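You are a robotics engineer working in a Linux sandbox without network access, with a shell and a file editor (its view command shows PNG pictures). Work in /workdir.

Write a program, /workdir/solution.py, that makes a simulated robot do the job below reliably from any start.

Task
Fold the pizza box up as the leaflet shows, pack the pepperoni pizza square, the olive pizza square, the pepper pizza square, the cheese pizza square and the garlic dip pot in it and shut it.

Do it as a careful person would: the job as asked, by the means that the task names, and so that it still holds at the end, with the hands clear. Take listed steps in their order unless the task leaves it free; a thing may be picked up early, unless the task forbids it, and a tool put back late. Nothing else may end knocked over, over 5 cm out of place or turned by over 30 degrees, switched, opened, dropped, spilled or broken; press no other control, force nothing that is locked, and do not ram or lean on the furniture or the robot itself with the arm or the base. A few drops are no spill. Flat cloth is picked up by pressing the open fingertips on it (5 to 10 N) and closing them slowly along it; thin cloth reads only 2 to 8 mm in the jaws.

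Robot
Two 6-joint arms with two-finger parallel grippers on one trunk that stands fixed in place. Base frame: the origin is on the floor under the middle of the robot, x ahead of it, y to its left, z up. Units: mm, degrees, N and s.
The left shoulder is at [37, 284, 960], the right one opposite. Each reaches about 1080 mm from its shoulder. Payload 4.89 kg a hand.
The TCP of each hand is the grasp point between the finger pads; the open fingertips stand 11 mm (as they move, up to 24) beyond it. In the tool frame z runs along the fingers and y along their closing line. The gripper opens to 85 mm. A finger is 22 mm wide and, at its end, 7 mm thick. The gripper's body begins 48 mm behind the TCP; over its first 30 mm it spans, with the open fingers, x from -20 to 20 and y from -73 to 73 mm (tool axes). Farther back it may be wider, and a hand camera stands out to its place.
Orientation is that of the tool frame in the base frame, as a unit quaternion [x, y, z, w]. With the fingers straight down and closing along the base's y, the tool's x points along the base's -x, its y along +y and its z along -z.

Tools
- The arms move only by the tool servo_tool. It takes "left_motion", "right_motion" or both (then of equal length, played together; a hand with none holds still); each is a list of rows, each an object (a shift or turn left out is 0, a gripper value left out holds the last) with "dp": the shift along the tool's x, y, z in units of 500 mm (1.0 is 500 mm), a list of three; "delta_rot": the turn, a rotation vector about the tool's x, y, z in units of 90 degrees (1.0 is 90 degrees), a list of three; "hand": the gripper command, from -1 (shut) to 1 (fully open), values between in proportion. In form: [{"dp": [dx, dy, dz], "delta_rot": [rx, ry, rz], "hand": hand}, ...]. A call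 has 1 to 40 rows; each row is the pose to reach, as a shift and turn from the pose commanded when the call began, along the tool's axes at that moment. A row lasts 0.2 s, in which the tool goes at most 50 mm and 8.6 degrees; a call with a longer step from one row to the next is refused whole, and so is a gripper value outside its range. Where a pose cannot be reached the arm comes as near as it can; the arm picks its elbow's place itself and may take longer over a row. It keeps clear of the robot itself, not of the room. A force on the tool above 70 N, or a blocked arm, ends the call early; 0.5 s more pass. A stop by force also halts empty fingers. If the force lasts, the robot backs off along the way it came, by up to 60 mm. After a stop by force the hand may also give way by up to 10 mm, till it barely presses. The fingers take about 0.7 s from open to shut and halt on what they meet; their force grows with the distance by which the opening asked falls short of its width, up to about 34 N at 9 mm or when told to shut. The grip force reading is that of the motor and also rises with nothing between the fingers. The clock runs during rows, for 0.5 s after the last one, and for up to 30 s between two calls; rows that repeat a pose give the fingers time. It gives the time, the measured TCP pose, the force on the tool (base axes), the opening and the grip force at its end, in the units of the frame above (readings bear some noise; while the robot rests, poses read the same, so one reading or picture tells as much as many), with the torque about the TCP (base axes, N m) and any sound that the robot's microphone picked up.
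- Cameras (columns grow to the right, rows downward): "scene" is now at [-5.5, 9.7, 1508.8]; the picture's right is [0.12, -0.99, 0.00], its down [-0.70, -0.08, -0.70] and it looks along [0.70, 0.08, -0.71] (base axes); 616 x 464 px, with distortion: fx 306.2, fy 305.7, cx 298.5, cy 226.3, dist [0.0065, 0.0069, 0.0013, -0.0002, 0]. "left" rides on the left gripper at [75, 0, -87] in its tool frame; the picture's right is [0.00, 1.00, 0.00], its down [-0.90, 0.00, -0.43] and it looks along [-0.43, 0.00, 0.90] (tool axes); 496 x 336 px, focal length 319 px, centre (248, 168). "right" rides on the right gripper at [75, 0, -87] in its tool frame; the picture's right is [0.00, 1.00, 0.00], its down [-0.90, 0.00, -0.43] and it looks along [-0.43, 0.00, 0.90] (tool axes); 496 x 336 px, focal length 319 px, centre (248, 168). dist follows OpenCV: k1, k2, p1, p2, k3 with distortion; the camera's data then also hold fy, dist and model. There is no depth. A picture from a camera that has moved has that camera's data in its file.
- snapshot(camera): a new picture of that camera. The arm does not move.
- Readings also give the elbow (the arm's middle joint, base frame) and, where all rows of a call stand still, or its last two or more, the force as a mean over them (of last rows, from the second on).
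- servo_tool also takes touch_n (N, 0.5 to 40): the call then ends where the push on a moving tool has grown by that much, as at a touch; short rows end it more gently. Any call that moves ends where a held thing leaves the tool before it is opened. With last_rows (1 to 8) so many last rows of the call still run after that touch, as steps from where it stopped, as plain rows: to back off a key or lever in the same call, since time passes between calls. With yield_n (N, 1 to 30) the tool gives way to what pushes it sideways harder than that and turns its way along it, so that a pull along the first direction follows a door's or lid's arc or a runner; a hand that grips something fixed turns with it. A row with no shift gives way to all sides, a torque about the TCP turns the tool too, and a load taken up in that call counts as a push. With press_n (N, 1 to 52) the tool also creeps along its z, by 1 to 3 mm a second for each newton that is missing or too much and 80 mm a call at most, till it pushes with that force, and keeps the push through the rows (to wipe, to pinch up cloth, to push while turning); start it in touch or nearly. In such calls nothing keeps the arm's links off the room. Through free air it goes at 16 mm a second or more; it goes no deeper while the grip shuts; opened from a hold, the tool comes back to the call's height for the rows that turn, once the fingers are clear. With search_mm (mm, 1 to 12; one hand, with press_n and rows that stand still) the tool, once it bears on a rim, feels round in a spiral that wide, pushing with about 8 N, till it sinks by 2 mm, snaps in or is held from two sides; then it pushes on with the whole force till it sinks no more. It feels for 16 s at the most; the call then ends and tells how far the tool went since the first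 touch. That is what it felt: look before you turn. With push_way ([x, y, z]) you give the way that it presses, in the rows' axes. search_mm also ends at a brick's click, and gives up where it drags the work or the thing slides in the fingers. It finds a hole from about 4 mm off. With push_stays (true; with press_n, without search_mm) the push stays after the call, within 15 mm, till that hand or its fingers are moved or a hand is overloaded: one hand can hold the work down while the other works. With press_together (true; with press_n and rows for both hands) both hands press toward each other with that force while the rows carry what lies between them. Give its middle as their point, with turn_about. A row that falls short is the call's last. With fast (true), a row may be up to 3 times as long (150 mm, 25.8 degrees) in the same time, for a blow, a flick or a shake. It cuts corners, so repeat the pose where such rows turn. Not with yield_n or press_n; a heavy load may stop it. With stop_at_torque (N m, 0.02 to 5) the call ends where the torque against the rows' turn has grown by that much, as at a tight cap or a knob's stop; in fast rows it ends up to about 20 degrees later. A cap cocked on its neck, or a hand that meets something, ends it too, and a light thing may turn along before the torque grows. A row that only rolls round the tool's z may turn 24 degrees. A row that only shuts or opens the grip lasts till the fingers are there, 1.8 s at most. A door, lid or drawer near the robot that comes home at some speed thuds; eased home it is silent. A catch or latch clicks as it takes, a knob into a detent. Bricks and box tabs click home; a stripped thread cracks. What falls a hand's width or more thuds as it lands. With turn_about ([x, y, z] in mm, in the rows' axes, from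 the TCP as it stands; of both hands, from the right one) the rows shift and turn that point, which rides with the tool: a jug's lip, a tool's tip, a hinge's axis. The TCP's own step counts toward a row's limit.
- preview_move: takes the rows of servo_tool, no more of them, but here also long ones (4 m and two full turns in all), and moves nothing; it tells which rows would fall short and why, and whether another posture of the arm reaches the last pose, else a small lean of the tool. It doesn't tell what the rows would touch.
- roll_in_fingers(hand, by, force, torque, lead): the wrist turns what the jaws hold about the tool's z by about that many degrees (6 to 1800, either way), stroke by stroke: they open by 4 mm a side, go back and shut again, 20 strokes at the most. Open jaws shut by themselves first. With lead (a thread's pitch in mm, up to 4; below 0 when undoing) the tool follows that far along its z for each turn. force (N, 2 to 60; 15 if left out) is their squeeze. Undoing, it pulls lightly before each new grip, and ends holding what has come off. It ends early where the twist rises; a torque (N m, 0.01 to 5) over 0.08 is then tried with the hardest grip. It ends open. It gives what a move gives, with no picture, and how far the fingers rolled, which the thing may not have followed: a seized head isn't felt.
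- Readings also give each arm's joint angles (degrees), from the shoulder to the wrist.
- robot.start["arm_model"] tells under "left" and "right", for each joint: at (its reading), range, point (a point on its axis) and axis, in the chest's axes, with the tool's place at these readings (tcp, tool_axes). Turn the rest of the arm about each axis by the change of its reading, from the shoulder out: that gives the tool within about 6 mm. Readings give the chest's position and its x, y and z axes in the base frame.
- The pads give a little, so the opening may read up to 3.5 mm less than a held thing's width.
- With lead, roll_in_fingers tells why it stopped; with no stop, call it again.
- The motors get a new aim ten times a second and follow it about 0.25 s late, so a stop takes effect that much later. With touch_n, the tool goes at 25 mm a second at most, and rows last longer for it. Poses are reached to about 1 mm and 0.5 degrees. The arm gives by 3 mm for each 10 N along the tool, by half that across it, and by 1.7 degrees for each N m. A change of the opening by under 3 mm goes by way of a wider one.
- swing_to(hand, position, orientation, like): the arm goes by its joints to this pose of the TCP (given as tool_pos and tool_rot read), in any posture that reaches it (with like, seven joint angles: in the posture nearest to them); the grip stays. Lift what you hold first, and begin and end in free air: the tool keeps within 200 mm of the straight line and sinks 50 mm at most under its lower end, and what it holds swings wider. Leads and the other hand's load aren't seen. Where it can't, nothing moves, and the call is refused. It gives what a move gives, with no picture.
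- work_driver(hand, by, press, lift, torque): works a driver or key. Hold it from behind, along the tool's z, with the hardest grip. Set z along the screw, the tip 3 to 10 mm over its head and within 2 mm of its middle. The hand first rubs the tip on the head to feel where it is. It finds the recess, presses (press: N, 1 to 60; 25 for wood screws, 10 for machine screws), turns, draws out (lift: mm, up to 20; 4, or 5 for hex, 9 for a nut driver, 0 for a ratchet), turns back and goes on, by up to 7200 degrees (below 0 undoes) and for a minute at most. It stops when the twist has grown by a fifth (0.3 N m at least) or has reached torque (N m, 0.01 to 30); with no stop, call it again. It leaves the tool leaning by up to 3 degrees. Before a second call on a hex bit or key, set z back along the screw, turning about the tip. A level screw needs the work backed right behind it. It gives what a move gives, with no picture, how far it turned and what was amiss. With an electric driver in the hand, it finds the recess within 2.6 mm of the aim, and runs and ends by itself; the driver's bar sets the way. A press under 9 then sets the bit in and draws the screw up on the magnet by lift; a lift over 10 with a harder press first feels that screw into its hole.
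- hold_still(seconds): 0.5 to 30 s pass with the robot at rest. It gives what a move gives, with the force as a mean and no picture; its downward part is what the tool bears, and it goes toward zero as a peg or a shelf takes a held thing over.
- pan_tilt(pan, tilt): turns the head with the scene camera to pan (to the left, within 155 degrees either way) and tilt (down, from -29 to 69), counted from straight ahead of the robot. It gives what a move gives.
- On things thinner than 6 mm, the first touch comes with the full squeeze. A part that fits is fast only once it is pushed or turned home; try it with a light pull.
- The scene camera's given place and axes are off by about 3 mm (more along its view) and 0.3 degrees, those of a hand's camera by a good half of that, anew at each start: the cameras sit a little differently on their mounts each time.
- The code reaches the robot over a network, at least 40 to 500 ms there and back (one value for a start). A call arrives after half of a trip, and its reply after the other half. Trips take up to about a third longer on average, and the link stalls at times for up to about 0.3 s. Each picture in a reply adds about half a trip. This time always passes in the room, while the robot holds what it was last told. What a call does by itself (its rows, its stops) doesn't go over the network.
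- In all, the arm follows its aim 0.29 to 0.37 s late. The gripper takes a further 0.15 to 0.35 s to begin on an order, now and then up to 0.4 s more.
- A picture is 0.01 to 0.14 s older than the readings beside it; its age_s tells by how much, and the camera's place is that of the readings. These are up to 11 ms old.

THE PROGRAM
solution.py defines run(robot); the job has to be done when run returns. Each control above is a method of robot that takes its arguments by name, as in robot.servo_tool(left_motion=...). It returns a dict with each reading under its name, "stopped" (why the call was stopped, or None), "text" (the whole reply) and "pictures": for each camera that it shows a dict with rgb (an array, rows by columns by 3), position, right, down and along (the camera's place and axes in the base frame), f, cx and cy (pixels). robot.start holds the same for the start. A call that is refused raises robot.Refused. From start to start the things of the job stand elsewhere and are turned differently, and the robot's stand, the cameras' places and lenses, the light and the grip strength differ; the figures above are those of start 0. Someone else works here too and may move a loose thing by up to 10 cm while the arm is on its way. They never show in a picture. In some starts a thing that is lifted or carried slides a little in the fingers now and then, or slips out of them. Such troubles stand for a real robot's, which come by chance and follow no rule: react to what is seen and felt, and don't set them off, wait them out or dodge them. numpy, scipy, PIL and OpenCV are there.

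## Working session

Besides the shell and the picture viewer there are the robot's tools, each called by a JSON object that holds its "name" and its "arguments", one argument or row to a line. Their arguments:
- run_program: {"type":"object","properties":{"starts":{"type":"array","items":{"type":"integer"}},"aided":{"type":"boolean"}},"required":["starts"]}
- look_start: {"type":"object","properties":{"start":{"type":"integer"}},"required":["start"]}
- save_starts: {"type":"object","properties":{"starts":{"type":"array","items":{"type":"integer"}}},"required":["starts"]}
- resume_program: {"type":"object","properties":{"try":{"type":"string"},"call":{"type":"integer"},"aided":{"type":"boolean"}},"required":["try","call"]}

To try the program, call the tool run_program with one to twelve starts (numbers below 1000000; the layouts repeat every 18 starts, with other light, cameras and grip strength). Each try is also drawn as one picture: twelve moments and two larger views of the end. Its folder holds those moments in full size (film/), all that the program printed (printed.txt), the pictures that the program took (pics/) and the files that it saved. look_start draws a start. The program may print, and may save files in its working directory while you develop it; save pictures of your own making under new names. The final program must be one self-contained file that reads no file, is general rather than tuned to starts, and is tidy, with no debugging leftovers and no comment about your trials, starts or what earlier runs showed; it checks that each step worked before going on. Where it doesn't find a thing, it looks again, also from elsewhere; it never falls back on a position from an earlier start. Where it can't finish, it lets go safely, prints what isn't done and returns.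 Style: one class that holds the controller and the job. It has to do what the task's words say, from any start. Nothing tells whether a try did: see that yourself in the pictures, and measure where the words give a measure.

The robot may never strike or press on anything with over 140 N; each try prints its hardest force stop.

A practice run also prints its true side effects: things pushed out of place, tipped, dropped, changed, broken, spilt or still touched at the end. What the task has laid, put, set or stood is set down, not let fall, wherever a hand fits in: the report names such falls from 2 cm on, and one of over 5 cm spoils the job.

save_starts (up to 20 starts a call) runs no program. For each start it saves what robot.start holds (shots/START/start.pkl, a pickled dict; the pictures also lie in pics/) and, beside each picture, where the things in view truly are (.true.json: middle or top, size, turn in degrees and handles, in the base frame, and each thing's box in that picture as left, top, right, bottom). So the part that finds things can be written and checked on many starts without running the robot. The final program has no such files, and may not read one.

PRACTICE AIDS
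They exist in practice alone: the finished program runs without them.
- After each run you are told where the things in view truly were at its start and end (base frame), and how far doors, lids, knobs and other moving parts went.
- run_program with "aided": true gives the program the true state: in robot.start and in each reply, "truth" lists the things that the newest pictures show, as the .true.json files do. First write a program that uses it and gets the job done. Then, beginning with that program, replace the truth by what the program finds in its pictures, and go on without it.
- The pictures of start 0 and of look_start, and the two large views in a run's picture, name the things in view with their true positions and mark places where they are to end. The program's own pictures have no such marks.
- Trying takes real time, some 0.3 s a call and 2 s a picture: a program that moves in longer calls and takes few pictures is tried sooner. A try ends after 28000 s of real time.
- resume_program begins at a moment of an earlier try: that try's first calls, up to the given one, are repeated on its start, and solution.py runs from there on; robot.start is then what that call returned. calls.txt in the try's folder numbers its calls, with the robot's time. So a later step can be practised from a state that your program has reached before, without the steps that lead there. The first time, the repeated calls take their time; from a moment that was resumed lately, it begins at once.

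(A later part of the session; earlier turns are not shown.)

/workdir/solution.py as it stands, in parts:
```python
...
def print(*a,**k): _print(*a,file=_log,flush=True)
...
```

```bash
cd /workdir && sed -n 980,1302p final.py; cat devtail.py; cat lg.sh
```

```text
        self.lid_up = True

    def on_lid(self, tip, tool, opening, sag=0):
        """The pose for a point and axes given in the frame of the lid, held up from where it sags to (sag 1)."""
        wall, slope = 35 + (self.bent["back"] - 35) * sag, rot(U, 55 + (self.lid_slope() - 55) * sag)
        return self.at((0, 101.5 + 48 * cos(wall), 1.5 + 48 * sin(wall)) + slope @ tip, slope @ tool, opening)

    def bend_by_grip(self, pose, angle, rest, opening):
        """Take a panel in the left fingers, turn it about its crease, let it come back and let go."""
        place, tool, _ = outside = pose(0, 80, 65, 1)
        self.travel("left", (place + self.axes @ (-45, 0, 65), tool, 80), outside)
        self.move("left", [pose(0, 80, 45, 1)])
        self.check(not self.feel("left", pose(0, 80, 0, 1), 4), "the fingers met the lid")
        self.move("left", [pose(0, closing, 0, closing / 80) for closing in (70, 50, 25, 0, 0, 0, 0)])
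        self.check(self.opening("left") > 1.5, "the card is not in the fingers")
        self.move("left", [pose(a, 0, 0) for a in np.linspace(0, angle, int(angle / 7.5) + 1)[1:]]
                  + [pose(angle, 0, 0)] * 5)
        self.move("left", [pose(a, 0, 0) for a in np.linspace(angle, rest, 9)[1:]]
                  + [pose(rest, opening, back) for back in (0, 0, 0, 30, 60, 85)])

    def fold_wing(self, su):
        """Turn a wing of the lid in, then pinch it flat against the lid; it springs back just past square."""
        self.hold_for_lid()
        tool = frame(np.array([-su * sin(18), -cos(18), 0]), -UP)

        def gripping(angle, opening, back, sag=0):
            turn = rot(V, -su * angle)
            return self.on_lid(su * 92 * U + turn @ ((su * 21, 153, 0) - back * tool[:, 2]), turn @ tool, opening, sag)

        def straddling(angle, opening, back=0, sag=0):
            rolled = tool @ rot(UP, -su * angle)
            pad = np.array([su * 68, 163, -1.5 - 11 * sin(angle) - 34 * sag])
            return self.on_lid(pad - rolled[:, 1] * opening / 2 - back * tool[:, 2], rolled, opening, sag)

        if not self.bent["wing", su]:
            self.bend_by_grip(gripping, 130, 70, 30)
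            self.bent["wing", su] = 70
        place, tool_outside, _ = outside = straddling(0, 80, 105, 1)
        self.travel("left", (place + self.axes @ (-30, 0, 50), tool_outside, 80), outside)
        self.move("left", [straddling(0, 80, 0, 1)])
        closing = ((44, 80), (44, 66), (44, 54), (40, 44), (34, 35), (27, 26), (18, 17), (8, 10))
        for _ in range(3):
            self.move("left", [straddling(0, 80)] + [straddling(*stage) for stage in closing] + [straddling(0, 6)] * 12)
            pinched = self.opening("left") < 12
            self.move("left", [straddling(0, opening) for opening in (20, 40, 60, 80, 80)])
            if pinched:
                break
        self.move("left", [straddling(0, 80, 0, 0.7), straddling(0, 80, 110, 0.7)], step=25)
        self.rise("left", 300)
        self.check(pinched, "the wing is not pinched flat")
        self.bent["wing", su] = 98

    def fold_flap(self):
        self.hold_for_lid()

        def gripping(angle, opening, back, sag=0):
            turn = rot(U, angle)
            return self.on_lid(193 * V + turn @ V * (17 + back), turn @ frame(-V, -UP), opening, sag)

        self.bend_by_grip(gripping, 115, 60, 50)
        self.bent["flap"] = 62
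        self.release()

    # ------------------------------------------------------------------ packing

    def look_for_food(self, point, half, distance):
        """Look at a spot with the right hand's camera, over the fingers, and tell the food around it."""
        beside = point + 0.1 * distance * self.axes[:, 1]
        self.travel("right", self.view_pose("right", beside, self.axes @ lean(0, -90), distance))
        return self.find_food(self.picture("right"), point, half)

    def in_the_box(self, food):
        return abs(self.in_box(food.top)[:2]).max() < 100

    def contents(self):
        """Measure the box and tell the food in it."""
        picture = self.locate(right=-90)[1]
        return list(filter(self.in_the_box, self.find_food(picture, self.origin, 130)))

    def in_slot(self, food, name):
        """Whether the food lies in the slot of that name, clear of the other slots and of the lid's wings and flap."""
        off = abs(self.in_box(food.top)[:2] - SLOTS[name])
        if POT in (food.name, name):
            return food.name == name and off.max() < 30
        return off.max() < 6 and abs(sin(food.heading - heading(self.axes))) < sin(9)

    def seek(self, name):
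        """Find a thing outside the box: on the tray, else around it. Failing that, another of its shape will do."""
        middle, (across, along, _) = self.tray[0], self.axes.T
        spots = (middle, (middle + self.origin) / 2, middle + 150 * across, middle - 150 * across, middle - 150 * along,
                 self.origin + 200 * across, self.origin - 160 * across)
        others = []
        for spot in spots:
            seen = [food for food in self.look_for_food(spot, 230, 360) if not self.in_the_box(food)]
            others += [food for food in seen if POT not in (food.name, name)]
            for food in seen:
                if food.name == name:
                    return food
        self.check(others, f"the {name} is not found")
        return others[0]

    def grasp(self, food, slot):
        """Tool axes for taking the food and for setting it down, leaned alike about the line of the jaws."""
        away = food.top - ARM_BASE["right"]
        first, last = (np.degrees(np.arctan2(-away[0], away[1])), -90) if food.name == POT else (food.heading, 0)
        first = (first + 135) % 180 - 135
        for tilt in range(0, 41, 4):
            put = self.axes @ rot(UP, last) @ lean(tilt, -90, -min(6, tilt / 2) * (slot[0] > 0))
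            for take in (rot(UP, first + turn) @ lean(tilt, -90) for turn in (0, 180)):
                ends = [(point + 55 * UP, tool) for point, tool in ((food.top, take), (self.in_base((*slot, 20)), put))]
                if (all(self.span("right", (point - 20 * tool[:, 2], tool)) < REACH for point, tool in ends)
                        and abs(heading(self.wrist("right", *ends[0])[1].T @ take)) < 160):
                    return self.axes.T @ take, self.axes.T @ put, 11 + 9 * sin(tilt)
        self.check(False, f"the {food.name} is out of reach")

    def pick(self, food, slot):
        """Look at the food from close by and take it. Gives the tool axes and fingertip height for its slot."""
        hand, width = "right", 50 if food.name == POT else 52

        def around(lift, opening):
            return self.at((*self.in_box(food.top)[:2], height + lift), take, width)[:2] + (opening,)

        for _ in range(3):
            take, put, height = self.grasp(food, slot)
            self.travel(hand, around(80, 85))
            near = [seen for seen in self.find_food(self.picture(hand), food.top, 60 if self.in_the_box(food) else 150)
                    if (seen.name == POT) == (food.name == POT) and self.in_the_box(seen) == self.in_the_box(food)]
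            self.check(near, f"the {food.name} is gone")
            expected = food
            food = min(near, key=lambda seen: np.linalg.norm(seen.top - food.top) - 60 * (seen.name == food.name))
            if np.linalg.norm(food.top - expected.top) < 12:
                break
        take, put, height = self.grasp(food, slot)
        wide = width + (8 if self.in_the_box(food) else 15)
        self.move(hand, [around(55, wide)] + [around(55 if self.in_the_box(food) else 25, wide)] * 2)
        self.check(not self.feel(hand, around(0, wide), 3), "the fingers met something beside the food")
        self.move(hand, [around(0, width - 5)] * 5)
        self.check(abs(self.opening(hand) - width) < 3.5, f"the {food.name} is not in the fingers")
        self.taken_from = self.pose(hand)
        return put, height

    def check_grip(self):
        """Make sure that the food is still in the fingers."""
        if self.opening("right") < 47.5:
            self.taken_from = None
        self.check(self.taken_from, "the food slipped out of the fingers")

    def set_down(self, place, tool):
        """Lower the food toward a pose of the hand until it bears, and let go of it."""
        hand = "right"
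        self.travel(hand, (place + 62 * UP, tool, None), (place + 52 * UP, tool, None))
        self.check_grip()
        bears = self.feel(hand, (place - 8 * UP, tool, None), 2.5)
        self.check_grip()
        self.check(bears and self.pose(hand)[0][2] < place[2] + 12, "the food does not go down into its place")
        self.move(hand, [self.shifted(hand, opening=self.opening(hand) + 8)] * 3)
        self.taken_from = None
        self.move(hand, [self.shifted(hand, lift * UP) for lift in (12, 40, 75)], step=20)
        self.aim[hand] = self.pose(hand)

    def place(self, slot, tool, height):
        """Carry what the right hand holds low over the table and the front wall, and set it down in a slot."""
        hand, start = "right", self.tip("right")[:2]

        def over(spot, lift):
            return self.at((*spot, height - 1 + lift), tool, 51)[:2] + (None,)

        self.move(hand, [self.shifted(hand, lift * UP) for lift in (12, 36)], step=15)
        self.check_grip()
        if abs(start).max() > 190:
            self.travel(hand, over(start * 150 / abs(start).max(), 36))
            self.check_grip()
        if abs(start).max() > 100:
            self.move(hand, [self.shifted(hand, 26 * UP)])
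        origin = self.origin
        self.search_box(self.picture("scene"))
        self.check(np.all(self.origin == origin), "the box has been moved")
        self.set_down(*over(slot, 0)[:2])

    def pack(self, name):
        """Fill the slots up to that of the thing named, and put right what lies askew in the box."""
        due = list(SLOTS)[:list(SLOTS).index(name) + 1]
        self.park("left")
        for _ in range(5):
            inside = self.contents()
            if not self.well_placed(2.5):
                self.arrange()
                self.park("left")
                continue
            free = [slot for slot in due if not any(self.in_slot(food, slot) for food in inside)]
            if not free:
                return
            strays = [(np.linalg.norm(self.in_box(food.top)[:2] - SLOTS[slot]), slot, food)
                      for food in inside for slot in free
                      if (food.name == POT) == (slot == POT) and not any(self.in_slot(food, other) for other in due)]
            _, slot, food = min(strays, key=lambda stray: stray[0]) if strays else (0, free[0], self.seek(free[0]))
            self.place(SLOTS[slot], *self.pick(food, SLOTS[slot]))
        self.check(False, f"the {name} does not stay in its place")

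    # ------------------------------------------------------------------ shutting

    def horn(self, v, z):
        """The right fingers, shut and leaned toward the lid, with the leading corner of their tips at a point."""
        return self.at((0, v - 11 * cos(25), z - 11 * sin(25)), lean(25, -90))

    def behind_lid(self, wall, lid, tilt, opening, distance, gap=0):
        """The left hand's upper finger on the lid's outside, that far from the lid's crease."""
        slope = wall + lid
        across = panel_way(180 - tilt)
        clear = 1.5 + gap + max(0, 6.5 * across @ panel_way(slope + 90))
        point = (-101.5, 1.5) + 48 * panel_way(wall) + distance * panel_way(slope) + clear * panel_way(slope - 90)
        depth, height = point - across * opening / 2
        return self.at((0, -depth, height), lean(-tilt), stepped(opening))

    def swing_lid(self):
        """Push the lid over until its wings are inside the sides. The right fingers keep the box from sliding."""
        self.travel("right", self.horn(-150, 100), self.horn(-130, 39))
        self.travel("left", self.at((0, 330, 290), lean(-30)), self.at((0, 350, 150), lean(-60)))
        self.move("left", [self.behind_lid(33, 18, 60, 0, 50, 35)])
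        self.move("right", [self.horn(-104, 39)], step=10)
        stages = np.array([(33, 18, 60, 0, 50, 12), (40, 24, 58, 0, 50, 0), (58, 30, 50, 0, 50, 0),
                           (76, 35, 40, 10, 50, 0), (89, 40, 30, 40, 52, 0), (91, 50, 24, 58, 58, 0),
                           (91, 62, 20, 68, 64, 0), (91, 73, 18, 72, 67, 0)])
        self.set_lid(84)
        self.move("left", [self.behind_lid(*stage) for stage in refined(stages, 3)])
        self.check(np.linalg.norm(self.force("left")) < 10, "the lid catches on the sides")

    def tuck_flap(self):
        """Push the flap upright with the right fingers and keep it so while the left hand lowers the lid."""
        self.move("right", [self.horn(-128, 42), self.horn(-130, 93), self.horn(-108, 93)], step=20)
        self.move("right", [self.horn(-94, 85), self.horn(-82, 80)], step=4)
        stages = refined(np.array([(0, -82, 80), (5.5, -83, 67), (9.5, -83, 64), (12.5, -85, 64), (14.5, -88, 64),
                                   (16.5, -95, 64), (17, -110, 66)]), 4)
        blocked = self.play({"left": [self.shifted("left", -drop * UP) for drop, _, _ in stages],
                             "right": [self.horn(v, z) for _, v, z in stages]}, touch_n=14)
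        self.check(not blocked, "the flap does not go in behind the front wall")
        self.check(not self.feel("right", self.horn(-110, 32), 2), "the flap lies outside the front wall")

    def shut(self):
        """Swing the lid over, tuck its flap in behind the front wall and press it home."""
        self.arrange()
        self.swing_lid()
        self.tuck_flap()
        self.move("right", [self.horn(-112, 70), self.horn(-112, 100), self.horn(-60, 100)], step=20)
        self.feel("right", self.horn(-60, 48), 12)
        self.check(self.tip("right")[2] < 58, "the lid does not go down")
        self.move("left", [self.shifted("left", lift * UP, 82) for lift in (0, 0, 0, 10, 30, 60, 100)])
        self.rise("right", 110)
        self.robot.hold_still(seconds=3)
        self.feel("right", self.horn(-60, 48), 2)
        shut = self.tip("right")[2] < 60
        self.rise("right", 110)
        self.check(shut, "the lid does not stay shut")

    # ------------------------------------------------------------------ the whole job

    def steps(self):
        """What is to be done, in its order."""
        where = {-1: "near", 1: "far"}
        steps = [("find the blank and the tray", self.look_round)]
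        steps += [(f"fold the {which} side up", self.fold_side) for which in ("first", "second")]
        steps += [(f"fold the {where[su]} {end} ear in", partial(self.fold_ear, su, sv))
                  for su, sv, end in ((-1, 1, "back"), (1, 1, "back"), (1, -1, "front"), (-1, -1, "front"))]
        steps += [("fold the front wall up", self.raise_front), ("lock the front wall", self.lock_front)]
        steps += [("fold the back wall up", self.raise_back), ("bring the box within reach", self.arrange)]
        steps += [(f"fold the lid's {where[su]} wing in", partial(self.fold_wing, su)) for su in (1, -1)]
        steps += [("fold the lid's flap in", self.fold_flap)]
        steps += [(f"pack the {name}", partial(self.pack, name)) for name in SLOTS]
        return steps + [("shut the box", self.shut)]

    def put_back(self):
        """Return the food in the right hand to where it was taken from."""
        if self.taken_from:
            self.rise("right", 76)
            self.set_down(*self.taken_from)

    def back_off(self, hand):
        """Open the fingers a little and draw them back along themselves."""
        if self.tip(hand)[2] < 280:
            opening, back = min(85, self.opening(hand) + 10), -self.aim[hand][1][:, 2] @ self.axes
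            self.move(hand, [self.shifted(hand, distance * back, opening) for distance in (2, 2, 2, 15, 40, 75, 110)])
            self.rise(hand, 130 if hand == "right" else 280)

    def park(self, hand):
        self.travel(hand, self.rest_pose(hand))

    def let_go(self):
        """Set down what is carried, open the fingers and take both hands away from the work."""
        hands = HANDS if self.holder == "right" else HANDS[::-1]
        for stage in [self.put_back] + [partial(move, hand) for hand in hands for move in (self.back_off, self.park)]:
            self.aim = {hand: self.pose(hand) for hand in HANDS}
            try:
                stage()
            except self.troubles as trouble:
                print(f"While letting go: {trouble}.")
        self.holder = self.taken_from = None

    def attempt(self, name, step):
        """Try a step up to three times, letting go and looking again after each failure. Tells whether it worked."""
        for again in range(3):
            try:
                if again and self.box_seen:
                    self.look()
                step()
                return True
            except self.troubles as trouble:
                print(f"Could not {name}: {trouble}.")
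                self.let_go()
        return False

    def run(self):
        steps = self.steps()
        while steps and self.attempt(*steps[0]):
            steps.pop(0)
        if steps:
            print("Not done:", "; ".join(name for name, _ in steps))
        else:
            self.let_go()
            print("The box is folded, packed and shut.")


def run(robot):
    PizzaBoxJob(robot).run()

# ======================= development tail (not part of the final program)
import pickle, time, traceback
np.set_printoptions(precision=1,suppress=True,linewidth=220)
class Rob:
    def __init__(s,r): s.r=r; s.start=r.start; s.Refused=r.Refused; s.n=0; s.T={}; s.fresh={}; s.note(r.start)
    def note(s,o):
        t=o.get('truth')
        if t:
            if isinstance(t,dict): t=t['things']
            d={x['name']:x for x in t}; s.T.update(d); s.fresh.update(d)
    def __getattr__(s,k):
        f=getattr(s.r,k)
        def g(**kw):
            o=f(**kw); s.n+=1
            if k=='snapshot': s.note(o)
            else: s.fresh={}
            return o
        return g
KEEP=('aim','clicks','lid_up','holder','origin','axes','box_seen','bent','table_edge','table_axes','tray','mounts','taken_from')
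class Dev(PizzaBoxJob):
    npic=0
    def state(s): return {k:getattr(s,k) for k in KEEP}
    def send(s,motions,options):
        import sys as _s
        f=_s._getframe(1); names=[]
        while f:
            n=f.f_code.co_name
            if n not in('play','move','send','feel','travel','<dictcomp>','<lambda>'): names.append(f'{n}:{f.f_lineno}')
            if len(names)>=1: break
            f=f.f_back
        super().send(motions,options)
        st=s.now['stopped'] or ''
        for h,x in motions.items():
            o='left' if h=='right' else 'right'
            print(f"#{s.robot.n} {s.now['time']:.0f}s {names[0]} {h[0]} tip{s.tip(h)} e{s.axes.T@(s.pose(h)[0]-x[-1][0])} F{s.force(h)} w{s.opening(h):.0f} g{s.now[h+'_gripper_force']:.0f} j{s.now[h+'_joint angles'][-1]:.0f}"+(f" oF{s.force(o)}" if len(motions)==1 and s.holder else ''),'TOUCH' if 'as was asked' in st else st[:110],*[l[:200] for l in s.now['text'].split('\n') if any(k in l.lower() for k in('heard','short','out of reach'))])
        if s.aided and names[0].split(':')[0] in s.WATCH or (s.aided and s.step_no in s.WATCH):
            for c in s.WATCHCAM: s.picture(c)
            print('      ->',s.truth())
    WATCH=(); WATCHCAM=('scene','right'); step_no=-1; TRIES=3
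    def picture(s,camera):
        p=super().picture(camera)
        pickle.dump(dict(pic={k:v for k,v in p.items() if k!='log'},state=s.state(),truth=dict(s.robot.fresh)),open(f'p{s.robot.n:03d}_{camera}.pkl','wb'))
        return p
    def truth(s):
        b=s.robot.fresh.get('pizza box')
        e='' if not b else f"err{np.r_[s.axes.T@(s.origin-[*b['centre'][:2],740]),heading(s.axes)-b['yaw']]}"
        return e+' '+' '.join(''.join(w[0] for w in n[10:].split()).upper()+'=%.0f'%x['now'] for n,x in sorted(s.robot.fresh.items()) if 'now' in x and abs(x['now'])>2)
    def fit_box(s,pictures,**kw):
        q=super().fit_box(pictures,**kw)
        print(f"   FIT {''.join(p['camera'][0] for p in pictures)} {kw or ''} q={q:.1f} {s.origin} {heading(s.axes):.1f}",s.truth())
        return q
    def measure_lid(s,p):
        super().measure_lid(p); print('   LID %.1f'%s.lid_slope())
    def find_food(s,p,*a):
        F=super().find_food(p,*a); T=s.robot.fresh
        print('   FOOD',*[f"{f.name[:7]}{s.in_box(f.top)[:2]}"+('' if f.heading is None else '%.0f'%((f.heading-heading(s.axes)+90)%180-90))+(f" e{s.axes[:2,:2].T@(f.top[:2]-T[f.name]['centre'][:2])};" if f.name in T else ';') for f in F])
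        return F
    def attempt(s,name,step):
        k=[n for n,_ in s.steps()].index(name)
        print('STEP',k,name,'call',s.robot.n); pickle.dump(s.state(),open(f's{k}.pkl','wb'))
        s.step_no=k
        if s.TRIES==1:
            try: step(); ok=True
            except (RuntimeError,s.robot.Refused) as t: print('Could not',name,t); _print('Could not',name,str(t)[:100]); s.picture('left'); s.picture('right'); ok=False
        else: ok=super().attempt(name,step)
        if s.aided: s.picture('scene'); print('   AFTER',k,s.truth())
        return ok
    def check(s,c,t):
        if not c: print('   FAILED',t,'call',s.robot.n); _print(f"{s.now['time']:.0f}s #{s.robot.n} {t}"[:120])
        PizzaBoxJob.check(c,t)
    aided=property(lambda s:bool(s.robot.T))
_log=open('log.txt','w')
_print=print
def print(*a,**k): _print(*a,file=_log,flush=True)
sed 's/FW=89 //; s/IW=9. //; s/LBE=.. //; s/LFE=.. //; s/RBE=.. //; s/RFE=.. //; s/[LR]S=.. //g; s/WT=.. //; s/ g[0-9]* j-*[0-9]*//' $1/log.txt | cut -c1-170
```

```bash
cd /workdir && cp final.py solution.py && python3 -c "import ast;ast.parse(open('solution.py').read())" && grep -n "open(\|pickle\|truth" solution.py; md5sum solution.py final.py; python3 -c "print([(s,s%18) for s in range(302,314)])"
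```

```text
f3001db3356b3c1040512b07784347b4  solution.py
f3001db3356b3c1040512b07784347b4  final.py
[(302, 14), (303, 15), (304, 16), (305, 17), (306, 0), (307, 1), (308, 2), (309, 3), (310, 4), (311, 5), (312, 6), (313, 7)]
```

{"name": "run_program", "arguments": {
  "starts": [302,303,304,305,306,307,308,309,310,311,312,313]
}}

```text
start 302: the program ran to its end; ended at 718 s after 341 calls; force stops 0; side effects: none; picture: runs/058_start302/film.png
truly, at the start (base frame, mm): pizza box middle [816.0, 113.0, 741.0], turned 37.0 degrees; pepperoni pizza square middle [722.0, -186.0, 754.0], turned -91.0 degrees; pizza box inside top [815.0, 114.0, 743.0], turned 37.0 degrees; olive pizza square middle [716.0, -273.0, 754.0], turned -96.0 degrees; pepper pizza square middle [822.0, -192.0, 754.0], turned -98.0 degrees; cheese pizza square middle [816.0, -280.0, 754.0], turned -92.0 degrees; garlic dip pot middle [916.0, -243.0, 754.0], turned -94.0 degrees; pizza box left lid wing middle [578.0, 246.0, 741.0], turned to 0.0 degrees (shut 90.0, open 0.0); pizza box left back ear middle [645.0, 141.0, 741.0], turned to 0.0 degrees (shut 90.0, open 0.0); pizza box lid middle [669.0, 310.0, 741.0], turned to -0.0 degrees (shut 90.0, open 0.0); pizza box back wall middle [741.0, 213.0, 741.0], turned to -0.0 degrees (shut 90.0, open 0.0); pizza box lid flap middle [599.0, 403.0, 741.0], turned to 0.0 degrees (shut 90.0, open 0.0); pizza box left side middle [720.0, 40.0, 741.0], turned to 0.0 degrees (shut 90.0, open 0.0); pizza box right lid wing middle [755.0, 379.0, 741.0], turned to 0.0 degrees (shut 90.0, open 0.0); baking tray middle [816.0, -236.0, 744.0], turned -94.0 degrees; pizza box right back ear middle [838.0, 285.0, 741.0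], turned to 0.0 degrees (shut 90.0, open 0.0)
truly, at the end (base frame, mm): pizza box middle [749.0, 34.0, 741.0], turned 6.0 degrees; pepperoni pizza square middle [795.0, 91.0, 753.0], turned 6.0 degrees; pizza box inside top [749.0, 36.0, 743.0], turned 6.0 degrees; olive pizza square middle [693.0, 79.0, 753.0], turned 6.0 degrees; pepper pizza square middle [806.0, -5.0, 753.0], turned 6.0 degrees; cheese pizza square middle [704.0, -17.0, 753.0], turned 7.0 degrees; garlic dip pot middle [750.0, 38.0, 753.0], turned -100.0 degrees
truly, parts that move: pizza box left lid wing turns from 90 (shut) to 0 (open) degrees: 0 at the start, -0.3 to 172 on the way, 94.6 at the end; pizza box left back ear turns from 90 (shut) to 0 (open) degrees: 0 at the start, -22.1 to 162.5 on the way, 89.6 at the end; pizza box lid turns from 90 (shut) to 0 (open) degrees: -0 at the start, -0.1 to 94.4 on the way, 94.4 at the end; pizza box back wall turns from 90 (shut) to 0 (open) degrees: -0 at the start, -0 to 90.5 on the way, 87.5 at the end; pizza box lid flap turns from 90 (shut) to 0 (open) degrees: 0 at the start, -20.9 to 114.6 on the way, 83.8 at the end; pizza box left side turns from 90 (shut) to 0 (open) degrees: 0 at the start, 0 to 144.2 on the way, 89.6 at the end; pizza box right lid wing turns from 90 (shut) to 0 (open) degrees: 0 at the start, -0.1 to 172 on the way, 96.1 at the end; pizza box right back ear turns from 90 (shut) to 0 (open) degrees: 0 at the start, -23.7 to 166.4 on the way, 89.6 at the end
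The box is folded, packed and shut.

start 303: the program ran to its end; ended at 769 s after 341 calls; force stops 0; side effects: none; picture: runs/058_start303/film.png
truly, at the start (base frame, mm): pizza box middle [799.0, 319.0, 741.0], turned 21.0 degrees; pepperoni pizza square middle [716.0, -19.0, 754.0], turned -89.0 degrees; pizza box inside top [799.0, 320.0, 743.0], turned 21.0 degrees; olive pizza square middle [713.0, -107.0, 754.0], turned -94.0 degrees; pepper pizza square middle [816.0, -23.0, 754.0], turned -96.0 degrees; cheese pizza square middle [813.0, -111.0, 754.0], turned -90.0 degrees; garlic dip pot middle [911.0, -70.0, 754.0], turned -92.0 degrees; pizza box left side middle [687.0, 276.0, 741.0], turned to 0.0 degrees (shut 90.0, open 0.0); pizza box left back ear middle [642.0, 393.0, 741.0], turned to 0.0 degrees (shut 90.0, open 0.0); pizza box back wall middle [754.0, 436.0, 741.0], turned to -0.0 degrees (shut 90.0, open 0.0); pizza box left front ear middle [733.0, 157.0, 741.0], turned to -0.0 degrees (shut 90.0, open 0.0); pizza box left lid wing middle [606.0, 512.0, 741.0], turned to 0.0 degrees (shut 90.0, open 0.0); pizza box front wall middle [844.0, 201.0, 741.0], turned to -0.0 degrees (shut 90.0, open 0.0); pizza box lid middle [711.0, 549.0, 741.0], turned to 0.0 degrees (shut 90.0, open 0.0); pizza box right side middle [912.0, 362.0, 741.0], turned to 0.0 degrees (shut 90.0, open 0.0); pizza box right back ear middle [867.0, 479.0, 741.0], turned to 0.0 degrees (shut 90.0, open 0.0)
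truly, at the end (base frame, mm): pizza box middle [699.0, 206.0, 741.0], turned 8.0 degrees; pepperoni pizza square middle [742.0, 266.0, 753.0], turned 7.0 degrees; pizza box inside top [699.0, 208.0, 743.0], turned 8.0 degrees; olive pizza square middle [642.0, 248.0, 753.0], turned 8.0 degrees; pepper pizza square middle [756.0, 169.0, 753.0], turned 8.0 degrees; cheese pizza square middle [655.0, 155.0, 753.0], turned 8.0 degrees; garlic dip pot middle [699.0, 209.0, 753.0], turned -106.0 degrees; pizza box left back ear middle [616.0, 293.0, 766.0], turned to 89.6 degrees (shut 90.0, open 0.0); pizza box back wall middle [684.0, 308.0, 766.0], turned to 87.6 degrees (shut 90.0, open 0.0); pizza box left lid wing middle [609.0, 198.0, 767.0], turned to 96.5 degrees (shut 90.0, open 0.0); pizza box left side middle [603.0, 192.0, 766.0], turned to 89.6 degrees (shut 90.0, open 0.0); pizza box lid middle [698.0, 213.0, 786.0], turned to 94.4 degrees (shut 90.0, open 0.0); pizza box right back ear middle [754.0, 314.0, 766.0], turned to 89.6 degrees (shut 90.0, open 0.0)
truly, parts that move: pizza box left side turns from 90 (shut) to 0 (open) degrees: 0 at the start, 0 to 144.1 on the way, 89.6 at the end; pizza box left back ear turns from 90 (shut) to 0 (open) degrees: 0 at the start, -21.7 to 164.7 on the way, 89.6 at the end; pizza box back wall turns from 90 (shut) to 0 (open) degrees: -0 at the start, -0.1 to 90.5 on the way, 87.6 at the end; pizza box left front ear turns from 90 (shut) to 0 (open) degrees: -0 at the start, -21.7 to 163.7 on the way, 89.6 at the end; pizza box left lid wing turns from 90 (shut) to 0 (open) degrees: 0 at the start, 0 to 172 on the way, 96.5 at the end; pizza box front wall turns from 90 (shut) to 0 (open) degrees: -0 at the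 start, -0.2 to 93 on the way, 89.4 at the end; pizza box lid turns from 90 (shut) to 0 (open) degrees: 0 at the start, -0.1 to 94.4 on the way, 94.4 at the end; pizza box right side turns from 90 (shut) to 0 (open) degrees: 0 at the start, 0 to 145.3 on the way, 89.6 at the end
The box is folded, packed and shut.

start 304: the program ran to its end; ended at 743 s after 340 calls; force stops 0; side effects: none; picture: runs/058_start304/film.png
truly, at the start (base frame, mm): pizza box middle [824.0, 221.0, 741.0], turned 23.0 degrees; pepperoni pizza square middle [748.0, -84.0, 754.0], turned -80.0 degrees; pizza box inside top [823.0, 223.0, 743.0], turned 23.0 degrees; olive pizza square middle [758.0, -171.0, 754.0], turned -85.0 degrees; pepper pizza square middle [847.0, -72.0, 754.0], turned -87.0 degrees; cheese pizza square middle [857.0, -159.0, 754.0], turned -81.0 degrees; garlic dip pot middle [949.0, -104.0, 754.0], turned -83.0 degrees; pizza box left back ear middle [664.0, 289.0, 741.0], turned to 0.0 degrees (shut 90.0, open 0.0); pizza box left lid wing middle [623.0, 407.0, 741.0], turned to 0.0 degrees (shut 90.0, open 0.0); pizza box back wall middle [774.0, 337.0, 741.0], turned to -0.0 degrees (shut 90.0, open 0.0); pizza box lid middle [727.0, 447.0, 741.0], turned to -0.0 degrees (shut 90.0, open 0.0); pizza box left side middle [713.0, 174.0, 741.0], turned to 0.0 degrees (shut 90.0, open 0.0); pizza box right back ear middle [885.0, 384.0, 741.0], turned to 0.0 degrees (shut 90.0, open 0.0); pizza box lid flap middle [681.0, 554.0, 741.0], turned to 0.0 degrees (shut 90.0, open 0.0); pizza box right lid wing middle [827.0, 494.0, 741.0], turned to 0.0 degrees (shut 90.0, open 0.0); pizza box right side middle [935.0, 268.0, 741.0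], turned to 0.0 degrees (shut 90.0, open 0.0)
truly, at the end (base frame, mm): pizza box middle [750.0, 153.0, 741.0], turned 9.0 degrees; pepperoni pizza square middle [793.0, 211.0, 753.0], turned 7.0 degrees; pizza box inside top [750.0, 154.0, 743.0], turned 9.0 degrees; olive pizza square middle [690.0, 195.0, 753.0], turned 8.0 degrees; pepper pizza square middle [807.0, 115.0, 753.0], turned 8.0 degrees; cheese pizza square middle [708.0, 100.0, 753.0], turned 9.0 degrees; garlic dip pot middle [750.0, 156.0, 753.0], turned -94.0 degrees; pizza box left back ear middle [666.0, 239.0, 766.0], turned to 89.5 degrees (shut 90.0, open 0.0); pizza box back wall middle [734.0, 254.0, 766.0], turned to 87.5 degrees (shut 90.0, open 0.0)
truly, parts that move: pizza box left back ear turns from 90 (shut) to 0 (open) degrees: 0 at the start, -24.1 to 164.2 on the way, 89.5 at the end; pizza box left lid wing turns from 90 (shut) to 0 (open) degrees: 0 at the start, -0.1 to 172 on the way, 96.4 at the end; pizza box back wall turns from 90 (shut) to 0 (open) degrees: -0 at the start, -0 to 90.5 on the way, 87.5 at the end; pizza box lid turns from 90 (shut) to 0 (open) degrees: -0 at the start, -0.1 to 94.4 on the way, 94.4 at the end; pizza box left side turns from 90 (shut) to 0 (open) degrees: 0 at the start, 0 to 145 on the way, 89.6 at the end; pizza box right back ear turns from 90 (shut) to 0 (open) degrees: 0 at the start, -25.8 to 165.8 on the way, 89.6 at the end; pizza box lid flap turns from 90 (shut) to 0 (open) degrees: 0 at the start, -14.9 to 115 on the way, 85.3 at the end; pizza box right lid wing turns from 90 (shut) to 0 (open) degrees: 0 at the start, 0 to 171.1 on the way, 94.5 at the end
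The box is folded, packed and shut.

start 305: the program ran to its end; ended at 801 s after 335 calls; force stops 0; side effects: none; picture: runs/058_start305/film.png
truly, at the start (base frame, mm): pizza box middle [779.0, 205.0, 741.0], turned -13.0 degrees; pepperoni pizza square middle [741.0, -66.0, 754.0], turned -85.0 degrees; pizza box inside top [779.0, 207.0, 743.0], turned -13.0 degrees; olive pizza square middle [745.0, -154.0, 754.0], turned -90.0 degrees; pepper pizza square middle [841.0, -62.0, 754.0], turned -92.0 degrees; cheese pizza square middle [845.0, -150.0, 754.0], turned -86.0 degrees; garlic dip pot middle [940.0, -103.0, 754.0], turned -88.0 degrees; pizza box left side middle [661.0, 232.0, 741.0], turned to -0.0 degrees (shut 90.0, open 0.0); pizza box left front ear middle [634.0, 107.0, 741.0], turned to -0.0 degrees (shut 90.0, open 0.0); pizza box left back ear middle [689.0, 354.0, 742.0], turned to 0.0 degrees (shut 90.0, open 0.0); pizza box front wall middle [752.0, 82.0, 741.0], turned to -0.0 degrees (shut 90.0, open 0.0); pizza box wall top middle [746.0, 56.0, 741.0], turned to -0.0 degrees (shut 90.0, open 0.0); pizza box inner wall middle [740.0, 29.0, 741.0], turned to 0.0 degrees (shut 90.0, open 0.0); pizza box back wall middle [806.0, 328.0, 741.0], turned to -0.0 degrees (shut 90.0, open 0.0); baking tray middle [840.0, -107.0, 744.0], turned -88.0 degrees; pizza box left lid wing middle [725.0, 473.0, 741.0], turned to 0.0 degrees (shut 90.0, open 0.0)
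truly, at the end (base frame, mm): pizza box middle [744.0, 162.0, 741.0], turned 9.0 degrees; pepperoni pizza square middle [786.0, 223.0, 753.0], turned 6.0 degrees; pizza box inside top [744.0, 164.0, 743.0], turned 9.0 degrees; olive pizza square middle [685.0, 207.0, 753.0], turned 9.0 degrees; pepper pizza square middle [801.0, 127.0, 753.0], turned 7.0 degrees; cheese pizza square middle [700.0, 110.0, 753.0], turned 9.0 degrees; garlic dip pot middle [744.0, 165.0, 753.0], turned -99.0 degrees; pizza box left back ear middle [660.0, 249.0, 766.0], turned to 89.6 degrees (shut 90.0, open 0.0); pizza box back wall middle [729.0, 264.0, 766.0], turned to 87.5 degrees (shut 90.0, open 0.0); pizza box left lid wing middle [654.0, 153.0, 767.0], turned to 95.9 degrees (shut 90.0, open 0.0)
truly, parts that move: pizza box left side turns from 90 (shut) to 0 (open) degrees: -0 at the start, -0 to 144.1 on the way, 89.6 at the end; pizza box left front ear turns from 90 (shut) to 0 (open) degrees: -0 at the start, -22 to 164.2 on the way, 89.6 at the end; pizza box left back ear turns from 90 (shut) to 0 (open) degrees: 0 at the start, -22 to 166.2 on the way, 89.6 at the end; pizza box front wall turns from 90 (shut) to 0 (open) degrees: -0 at the start, -0.2 to 92.1 on the way, 89.4 at the end; pizza box wall top turns from 90 (shut) to 0 (open) degrees: -0 at the start, -0 to 85.4 on the way, 84.4 at the end; pizza box inner wall turns from 90 (shut) to 0 (open) degrees: 0 at the start, 0 to 131.2 on the way, 95 at the end; pizza box back wall turns from 90 (shut) to 0 (open) degrees: -0 at the start, -0 to 90.5 on the way, 87.5 at the end; pizza box left lid wing turns from 90 (shut) to 0 (open) degrees: 0 at the start, 0 to 172 on the way, 95.9 at the end
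The box is folded, packed and shut.

start 306: the program ran to its end; ended at 730 s after 335 calls; force stops 0; side effects: none; picture: runs/058_start306/film.png
truly, at the start (base frame, mm): pizza box middle [799.0, 186.0, 741.0], turned 12.0 degrees; pepperoni pizza square middle [854.0, -198.0, 754.0], turned 90.0 degrees; pizza box inside top [798.0, 187.0, 743.0], turned 12.0 degrees; olive pizza square middle [859.0, -110.0, 754.0], turned 85.0 degrees; pepper pizza square middle [754.0, -193.0, 754.0], turned 83.0 degrees; cheese pizza square middle [759.0, -105.0, 754.0], turned 89.0 degrees; garlic dip pot middle [660.0, -144.0, 754.0], turned 87.0 degrees; pizza box left side middle [680.0, 161.0, 741.0], turned to 0.0 degrees (shut 90.0, open 0.0); pizza box left back ear middle [656.0, 284.0, 741.0], turned to 0.0 degrees (shut 90.0, open 0.0); baking tray middle [760.0, -149.0, 744.0], turned 87.0 degrees; pizza box left front ear middle [706.0, 37.0, 741.0], turned to -0.0 degrees (shut 90.0, open 0.0); pizza box left lid wing middle [640.0, 408.0, 741.0], turned to 0.0 degrees (shut 90.0, open 0.0); pizza box back wall middle [774.0, 309.0, 741.0], turned to -0.0 degrees (shut 90.0, open 0.0); pizza box front wall middle [824.0, 62.0, 741.0], turned to -0.0 degrees (shut 90.0, open 0.0); pizza box wall top middle [829.0, 36.0, 741.0], turned to 0.0 degrees (shut 90.0, open 0.0); pizza box inner wall middle [835.0, 9.0, 741.0], turned to 0.0 degrees (shut 90.0, open 0.0)
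truly, at the end (base frame, mm): pizza box middle [696.0, 116.0, 741.0], turned 7.0 degrees; pepperoni pizza square middle [739.0, 174.0, 753.0], turned -173.0 degrees; pizza box inside top [696.0, 118.0, 743.0], turned 7.0 degrees; olive pizza square middle [640.0, 163.0, 753.0], turned -172.0 degrees; pepper pizza square middle [752.0, 81.0, 753.0], turned -173.0 degrees; cheese pizza square middle [650.0, 63.0, 753.0], turned -173.0 degrees; garlic dip pot middle [695.0, 120.0, 753.0], turned 70.0 degrees; pizza box left back ear middle [615.0, 205.0, 766.0], turned to 89.6 degrees (shut 90.0, open 0.0); pizza box back wall middle [684.0, 218.0, 766.0], turned to 87.5 degrees (shut 90.0, open 0.0)
truly, parts that move: pizza box left side turns from 90 (shut) to 0 (open) degrees: 0 at the start, 0 to 145.1 on the way, 89.6 at the end; pizza box left back ear turns from 90 (shut) to 0 (open) degrees: 0 at the start, -24.3 to 164.9 on the way, 89.6 at the end; pizza box left front ear turns from 90 (shut) to 0 (open) degrees: -0 at the start, -24.4 to 163.9 on the way, 89.6 at the end; pizza box left lid wing turns from 90 (shut) to 0 (open) degrees: 0 at the start, -0.5 to 172 on the way, 97.4 at the end; pizza box back wall turns from 90 (shut) to 0 (open) degrees: -0 at the start, -0 to 90.5 on the way, 87.5 at the end; pizza box front wall turns from 90 (shut) to 0 (open) degrees: -0 at the start, -0.2 to 92.9 on the way, 89.4 at the end; pizza box wall top turns from 90 (shut) to 0 (open) degrees: 0 at the start, 0 to 86.4 on the way, 85.8 at the end; pizza box inner wall turns from 90 (shut) to 0 (open) degrees: 0 at the start, 0 to 121.1 on the way, 93.4 at the end
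The box is folded, packed and shut.

start 307: the program ran to its end; ended at 683 s after 335 calls; force stops 0; side effects: none; picture: runs/058_start307/film.png
truly, at the start (base frame, mm): pizza box middle [809.0, 215.0, 741.0], turned -11.0 degrees; pepperoni pizza square middle [869.0, -182.0, 754.0], turned 98.0 degrees; pizza box inside top [809.0, 217.0, 743.0], turned -11.0 degrees; olive pizza square middle [861.0, -94.0, 754.0], turned 93.0 degrees; pepper pizza square middle [769.0, -191.0, 754.0], turned 91.0 degrees; cheese pizza square middle [761.0, -104.0, 754.0], turned 97.0 degrees; garlic dip pot middle [669.0, -156.0, 754.0], turned 95.0 degrees; pizza box left side middle [690.0, 239.0, 741.0], turned to 0.0 degrees (shut 90.0, open 0.0); pizza box left back ear middle [715.0, 361.0, 741.0], turned to 0.0 degrees (shut 90.0, open 0.0); pizza box left front ear middle [666.0, 114.0, 741.0], turned to -0.0 degrees (shut 90.0, open 0.0); pizza box back wall middle [833.0, 339.0, 741.0], turned to -0.0 degrees (shut 90.0, open 0.0); pizza box left lid wing middle [748.0, 482.0, 741.0], turned to 0.0 degrees (shut 90.0, open 0.0); pizza box front wall middle [785.0, 92.0, 741.0], turned to -0.0 degrees (shut 90.0, open 0.0); baking tray middle [768.0, -147.0, 744.0], turned 95.0 degrees; pizza box wall top middle [779.0, 65.0, 741.0], turned to 0.0 degrees (shut 90.0, open 0.0); pizza box inner wall middle [774.0, 39.0, 741.0], turned to 0.0 degrees (shut 90.0, open 0.0)
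truly, at the end (base frame, mm): pizza box middle [699.0, 125.0, 741.0], turned 7.0 degrees; pepperoni pizza square middle [742.0, 182.0, 753.0], turned -173.0 degrees; pizza box inside top [698.0, 127.0, 743.0], turned 7.0 degrees; olive pizza square middle [641.0, 169.0, 753.0], turned -173.0 degrees; pepper pizza square middle [754.0, 87.0, 753.0], turned -172.0 degrees; cheese pizza square middle [654.0, 73.0, 753.0], turned -172.0 degrees; garlic dip pot middle [697.0, 129.0, 753.0], turned 79.0 degrees; pizza box left back ear middle [617.0, 214.0, 766.0], turned to 89.6 degrees (shut 90.0, open 0.0); pizza box back wall middle [685.0, 227.0, 766.0], turned to 87.5 degrees (shut 90.0, open 0.0)
truly, parts that move: pizza box left side turns from 90 (shut) to 0 (open) degrees: 0 at the start, 0 to 144.7 on the way, 89.6 at the end; pizza box left back ear turns from 90 (shut) to 0 (open) degrees: 0 at the start, -23.4 to 161 on the way, 89.6 at the end; pizza box left front ear turns from 90 (shut) to 0 (open) degrees: -0 at the start, -23.4 to 163.5 on the way, 89.6 at the end; pizza box back wall turns from 90 (shut) to 0 (open) degrees: -0 at the start, -0 to 90.5 on the way, 87.5 at the end; pizza box left lid wing turns from 90 (shut) to 0 (open) degrees: 0 at the start, -0.1 to 170.3 on the way, 94.2 at the end; pizza box front wall turns from 90 (shut) to 0 (open) degrees: -0 at the start, -0.2 to 93.2 on the way, 89.4 at the end; pizza box wall top turns from 90 (shut) to 0 (open) degrees: 0 at the start, 0 to 85 on the way, 84.5 at the end; pizza box inner wall turns from 90 (shut) to 0 (open) degrees: 0 at the start, 0 to 122.5 on the way, 94.6 at the end
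The box is folded, packed and shut.

start 308: the program ran to its end; ended at 762 s after 334 calls; force stops 0; side effects: none; picture: runs/058_start308/film.png
truly, at the start (base frame, mm): pizza box middle [758.0, 248.0, 741.0], turned 24.0 degrees; pepperoni pizza square middle [972.0, -151.0, 754.0], turned 102.0 degrees; pizza box inside top [758.0, 249.0, 743.0], turned 24.0 degrees; olive pizza square middle [958.0, -64.0, 754.0], turned 97.0 degrees; pepper pizza square middle [873.0, -168.0, 754.0], turned 95.0 degrees; cheese pizza square middle [859.0, -81.0, 754.0], turned 101.0 degrees; garlic dip pot middle [770.0, -140.0, 754.0], turned 99.0 degrees; pizza box left back ear middle [597.0, 313.0, 741.0], turned to 0.0 degrees (shut 90.0, open 0.0); pizza box left side middle [648.0, 199.0, 741.0], turned to 0.0 degrees (shut 90.0, open 0.0); pizza box back wall middle [707.0, 363.0, 741.0], turned to -0.0 degrees (shut 90.0, open 0.0); pizza box left lid wing middle [556.0, 431.0, 741.0], turned to 0.0 degrees (shut 90.0, open 0.0); pizza box lid middle [659.0, 473.0, 741.0], turned to 0.0 degrees (shut 90.0, open 0.0); baking tray middle [869.0, -124.0, 744.0], turned 99.0 degrees; pizza box left front ear middle [700.0, 82.0, 741.0], turned to -0.0 degrees (shut 90.0, open 0.0); pizza box right back ear middle [818.0, 411.0, 741.0], turned to 0.0 degrees (shut 90.0, open 0.0); pizza box front wall middle [809.0, 133.0, 741.0], turned to -0.0 degrees (shut 90.0, open 0.0)
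truly, at the end (base frame, mm): pizza box middle [701.0, 138.0, 741.0], turned 7.0 degrees; pepperoni pizza square middle [744.0, 194.0, 753.0], turned -174.0 degrees; pizza box inside top [701.0, 139.0, 743.0], turned 7.0 degrees; olive pizza square middle [644.0, 181.0, 753.0], turned -173.0 degrees; pepper pizza square middle [757.0, 100.0, 753.0], turned -172.0 degrees; cheese pizza square middle [656.0, 86.0, 753.0], turned -173.0 degrees; garlic dip pot middle [699.0, 144.0, 753.0], turned 88.0 degrees; pizza box left back ear middle [620.0, 226.0, 766.0], turned to 89.7 degrees (shut 90.0, open 0.0); pizza box back wall middle [689.0, 239.0, 766.0], turned to 87.6 degrees (shut 90.0, open 0.0)
truly, parts that move: pizza box left back ear turns from 90 (shut) to 0 (open) degrees: 0 at the start, -22.3 to 162.3 on the way, 89.7 at the end; pizza box left side turns from 90 (shut) to 0 (open) degrees: 0 at the start, 0 to 144.3 on the way, 89.6 at the end; pizza box back wall turns from 90 (shut) to 0 (open) degrees: -0 at the start, -0 to 90.5 on the way, 87.6 at the end; pizza box left lid wing turns from 90 (shut) to 0 (open) degrees: 0 at the start, -0.1 to 171.6 on the way, 94.9 at the end; pizza box lid turns from 90 (shut) to 0 (open) degrees: 0 at the start, -0.2 to 94.4 on the way, 94.4 at the end; pizza box left front ear turns from 90 (shut) to 0 (open) degrees: -0 at the start, -22.3 to 165.3 on the way, 89.6 at the end; pizza box right back ear turns from 90 (shut) to 0 (open) degrees: 0 at the start, -25.7 to 163.8 on the way, 89.7 at the end; pizza box front wall turns from 90 (shut) to 0 (open) degrees: -0 at the start, -0.2 to 92.5 on the way, 89.4 at the end
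The box is folded, packed and shut.

start 309: the program ran to its end; ended at 741 s after 334 calls; force stops 0; side effects: none; picture: runs/058_start309/film.png
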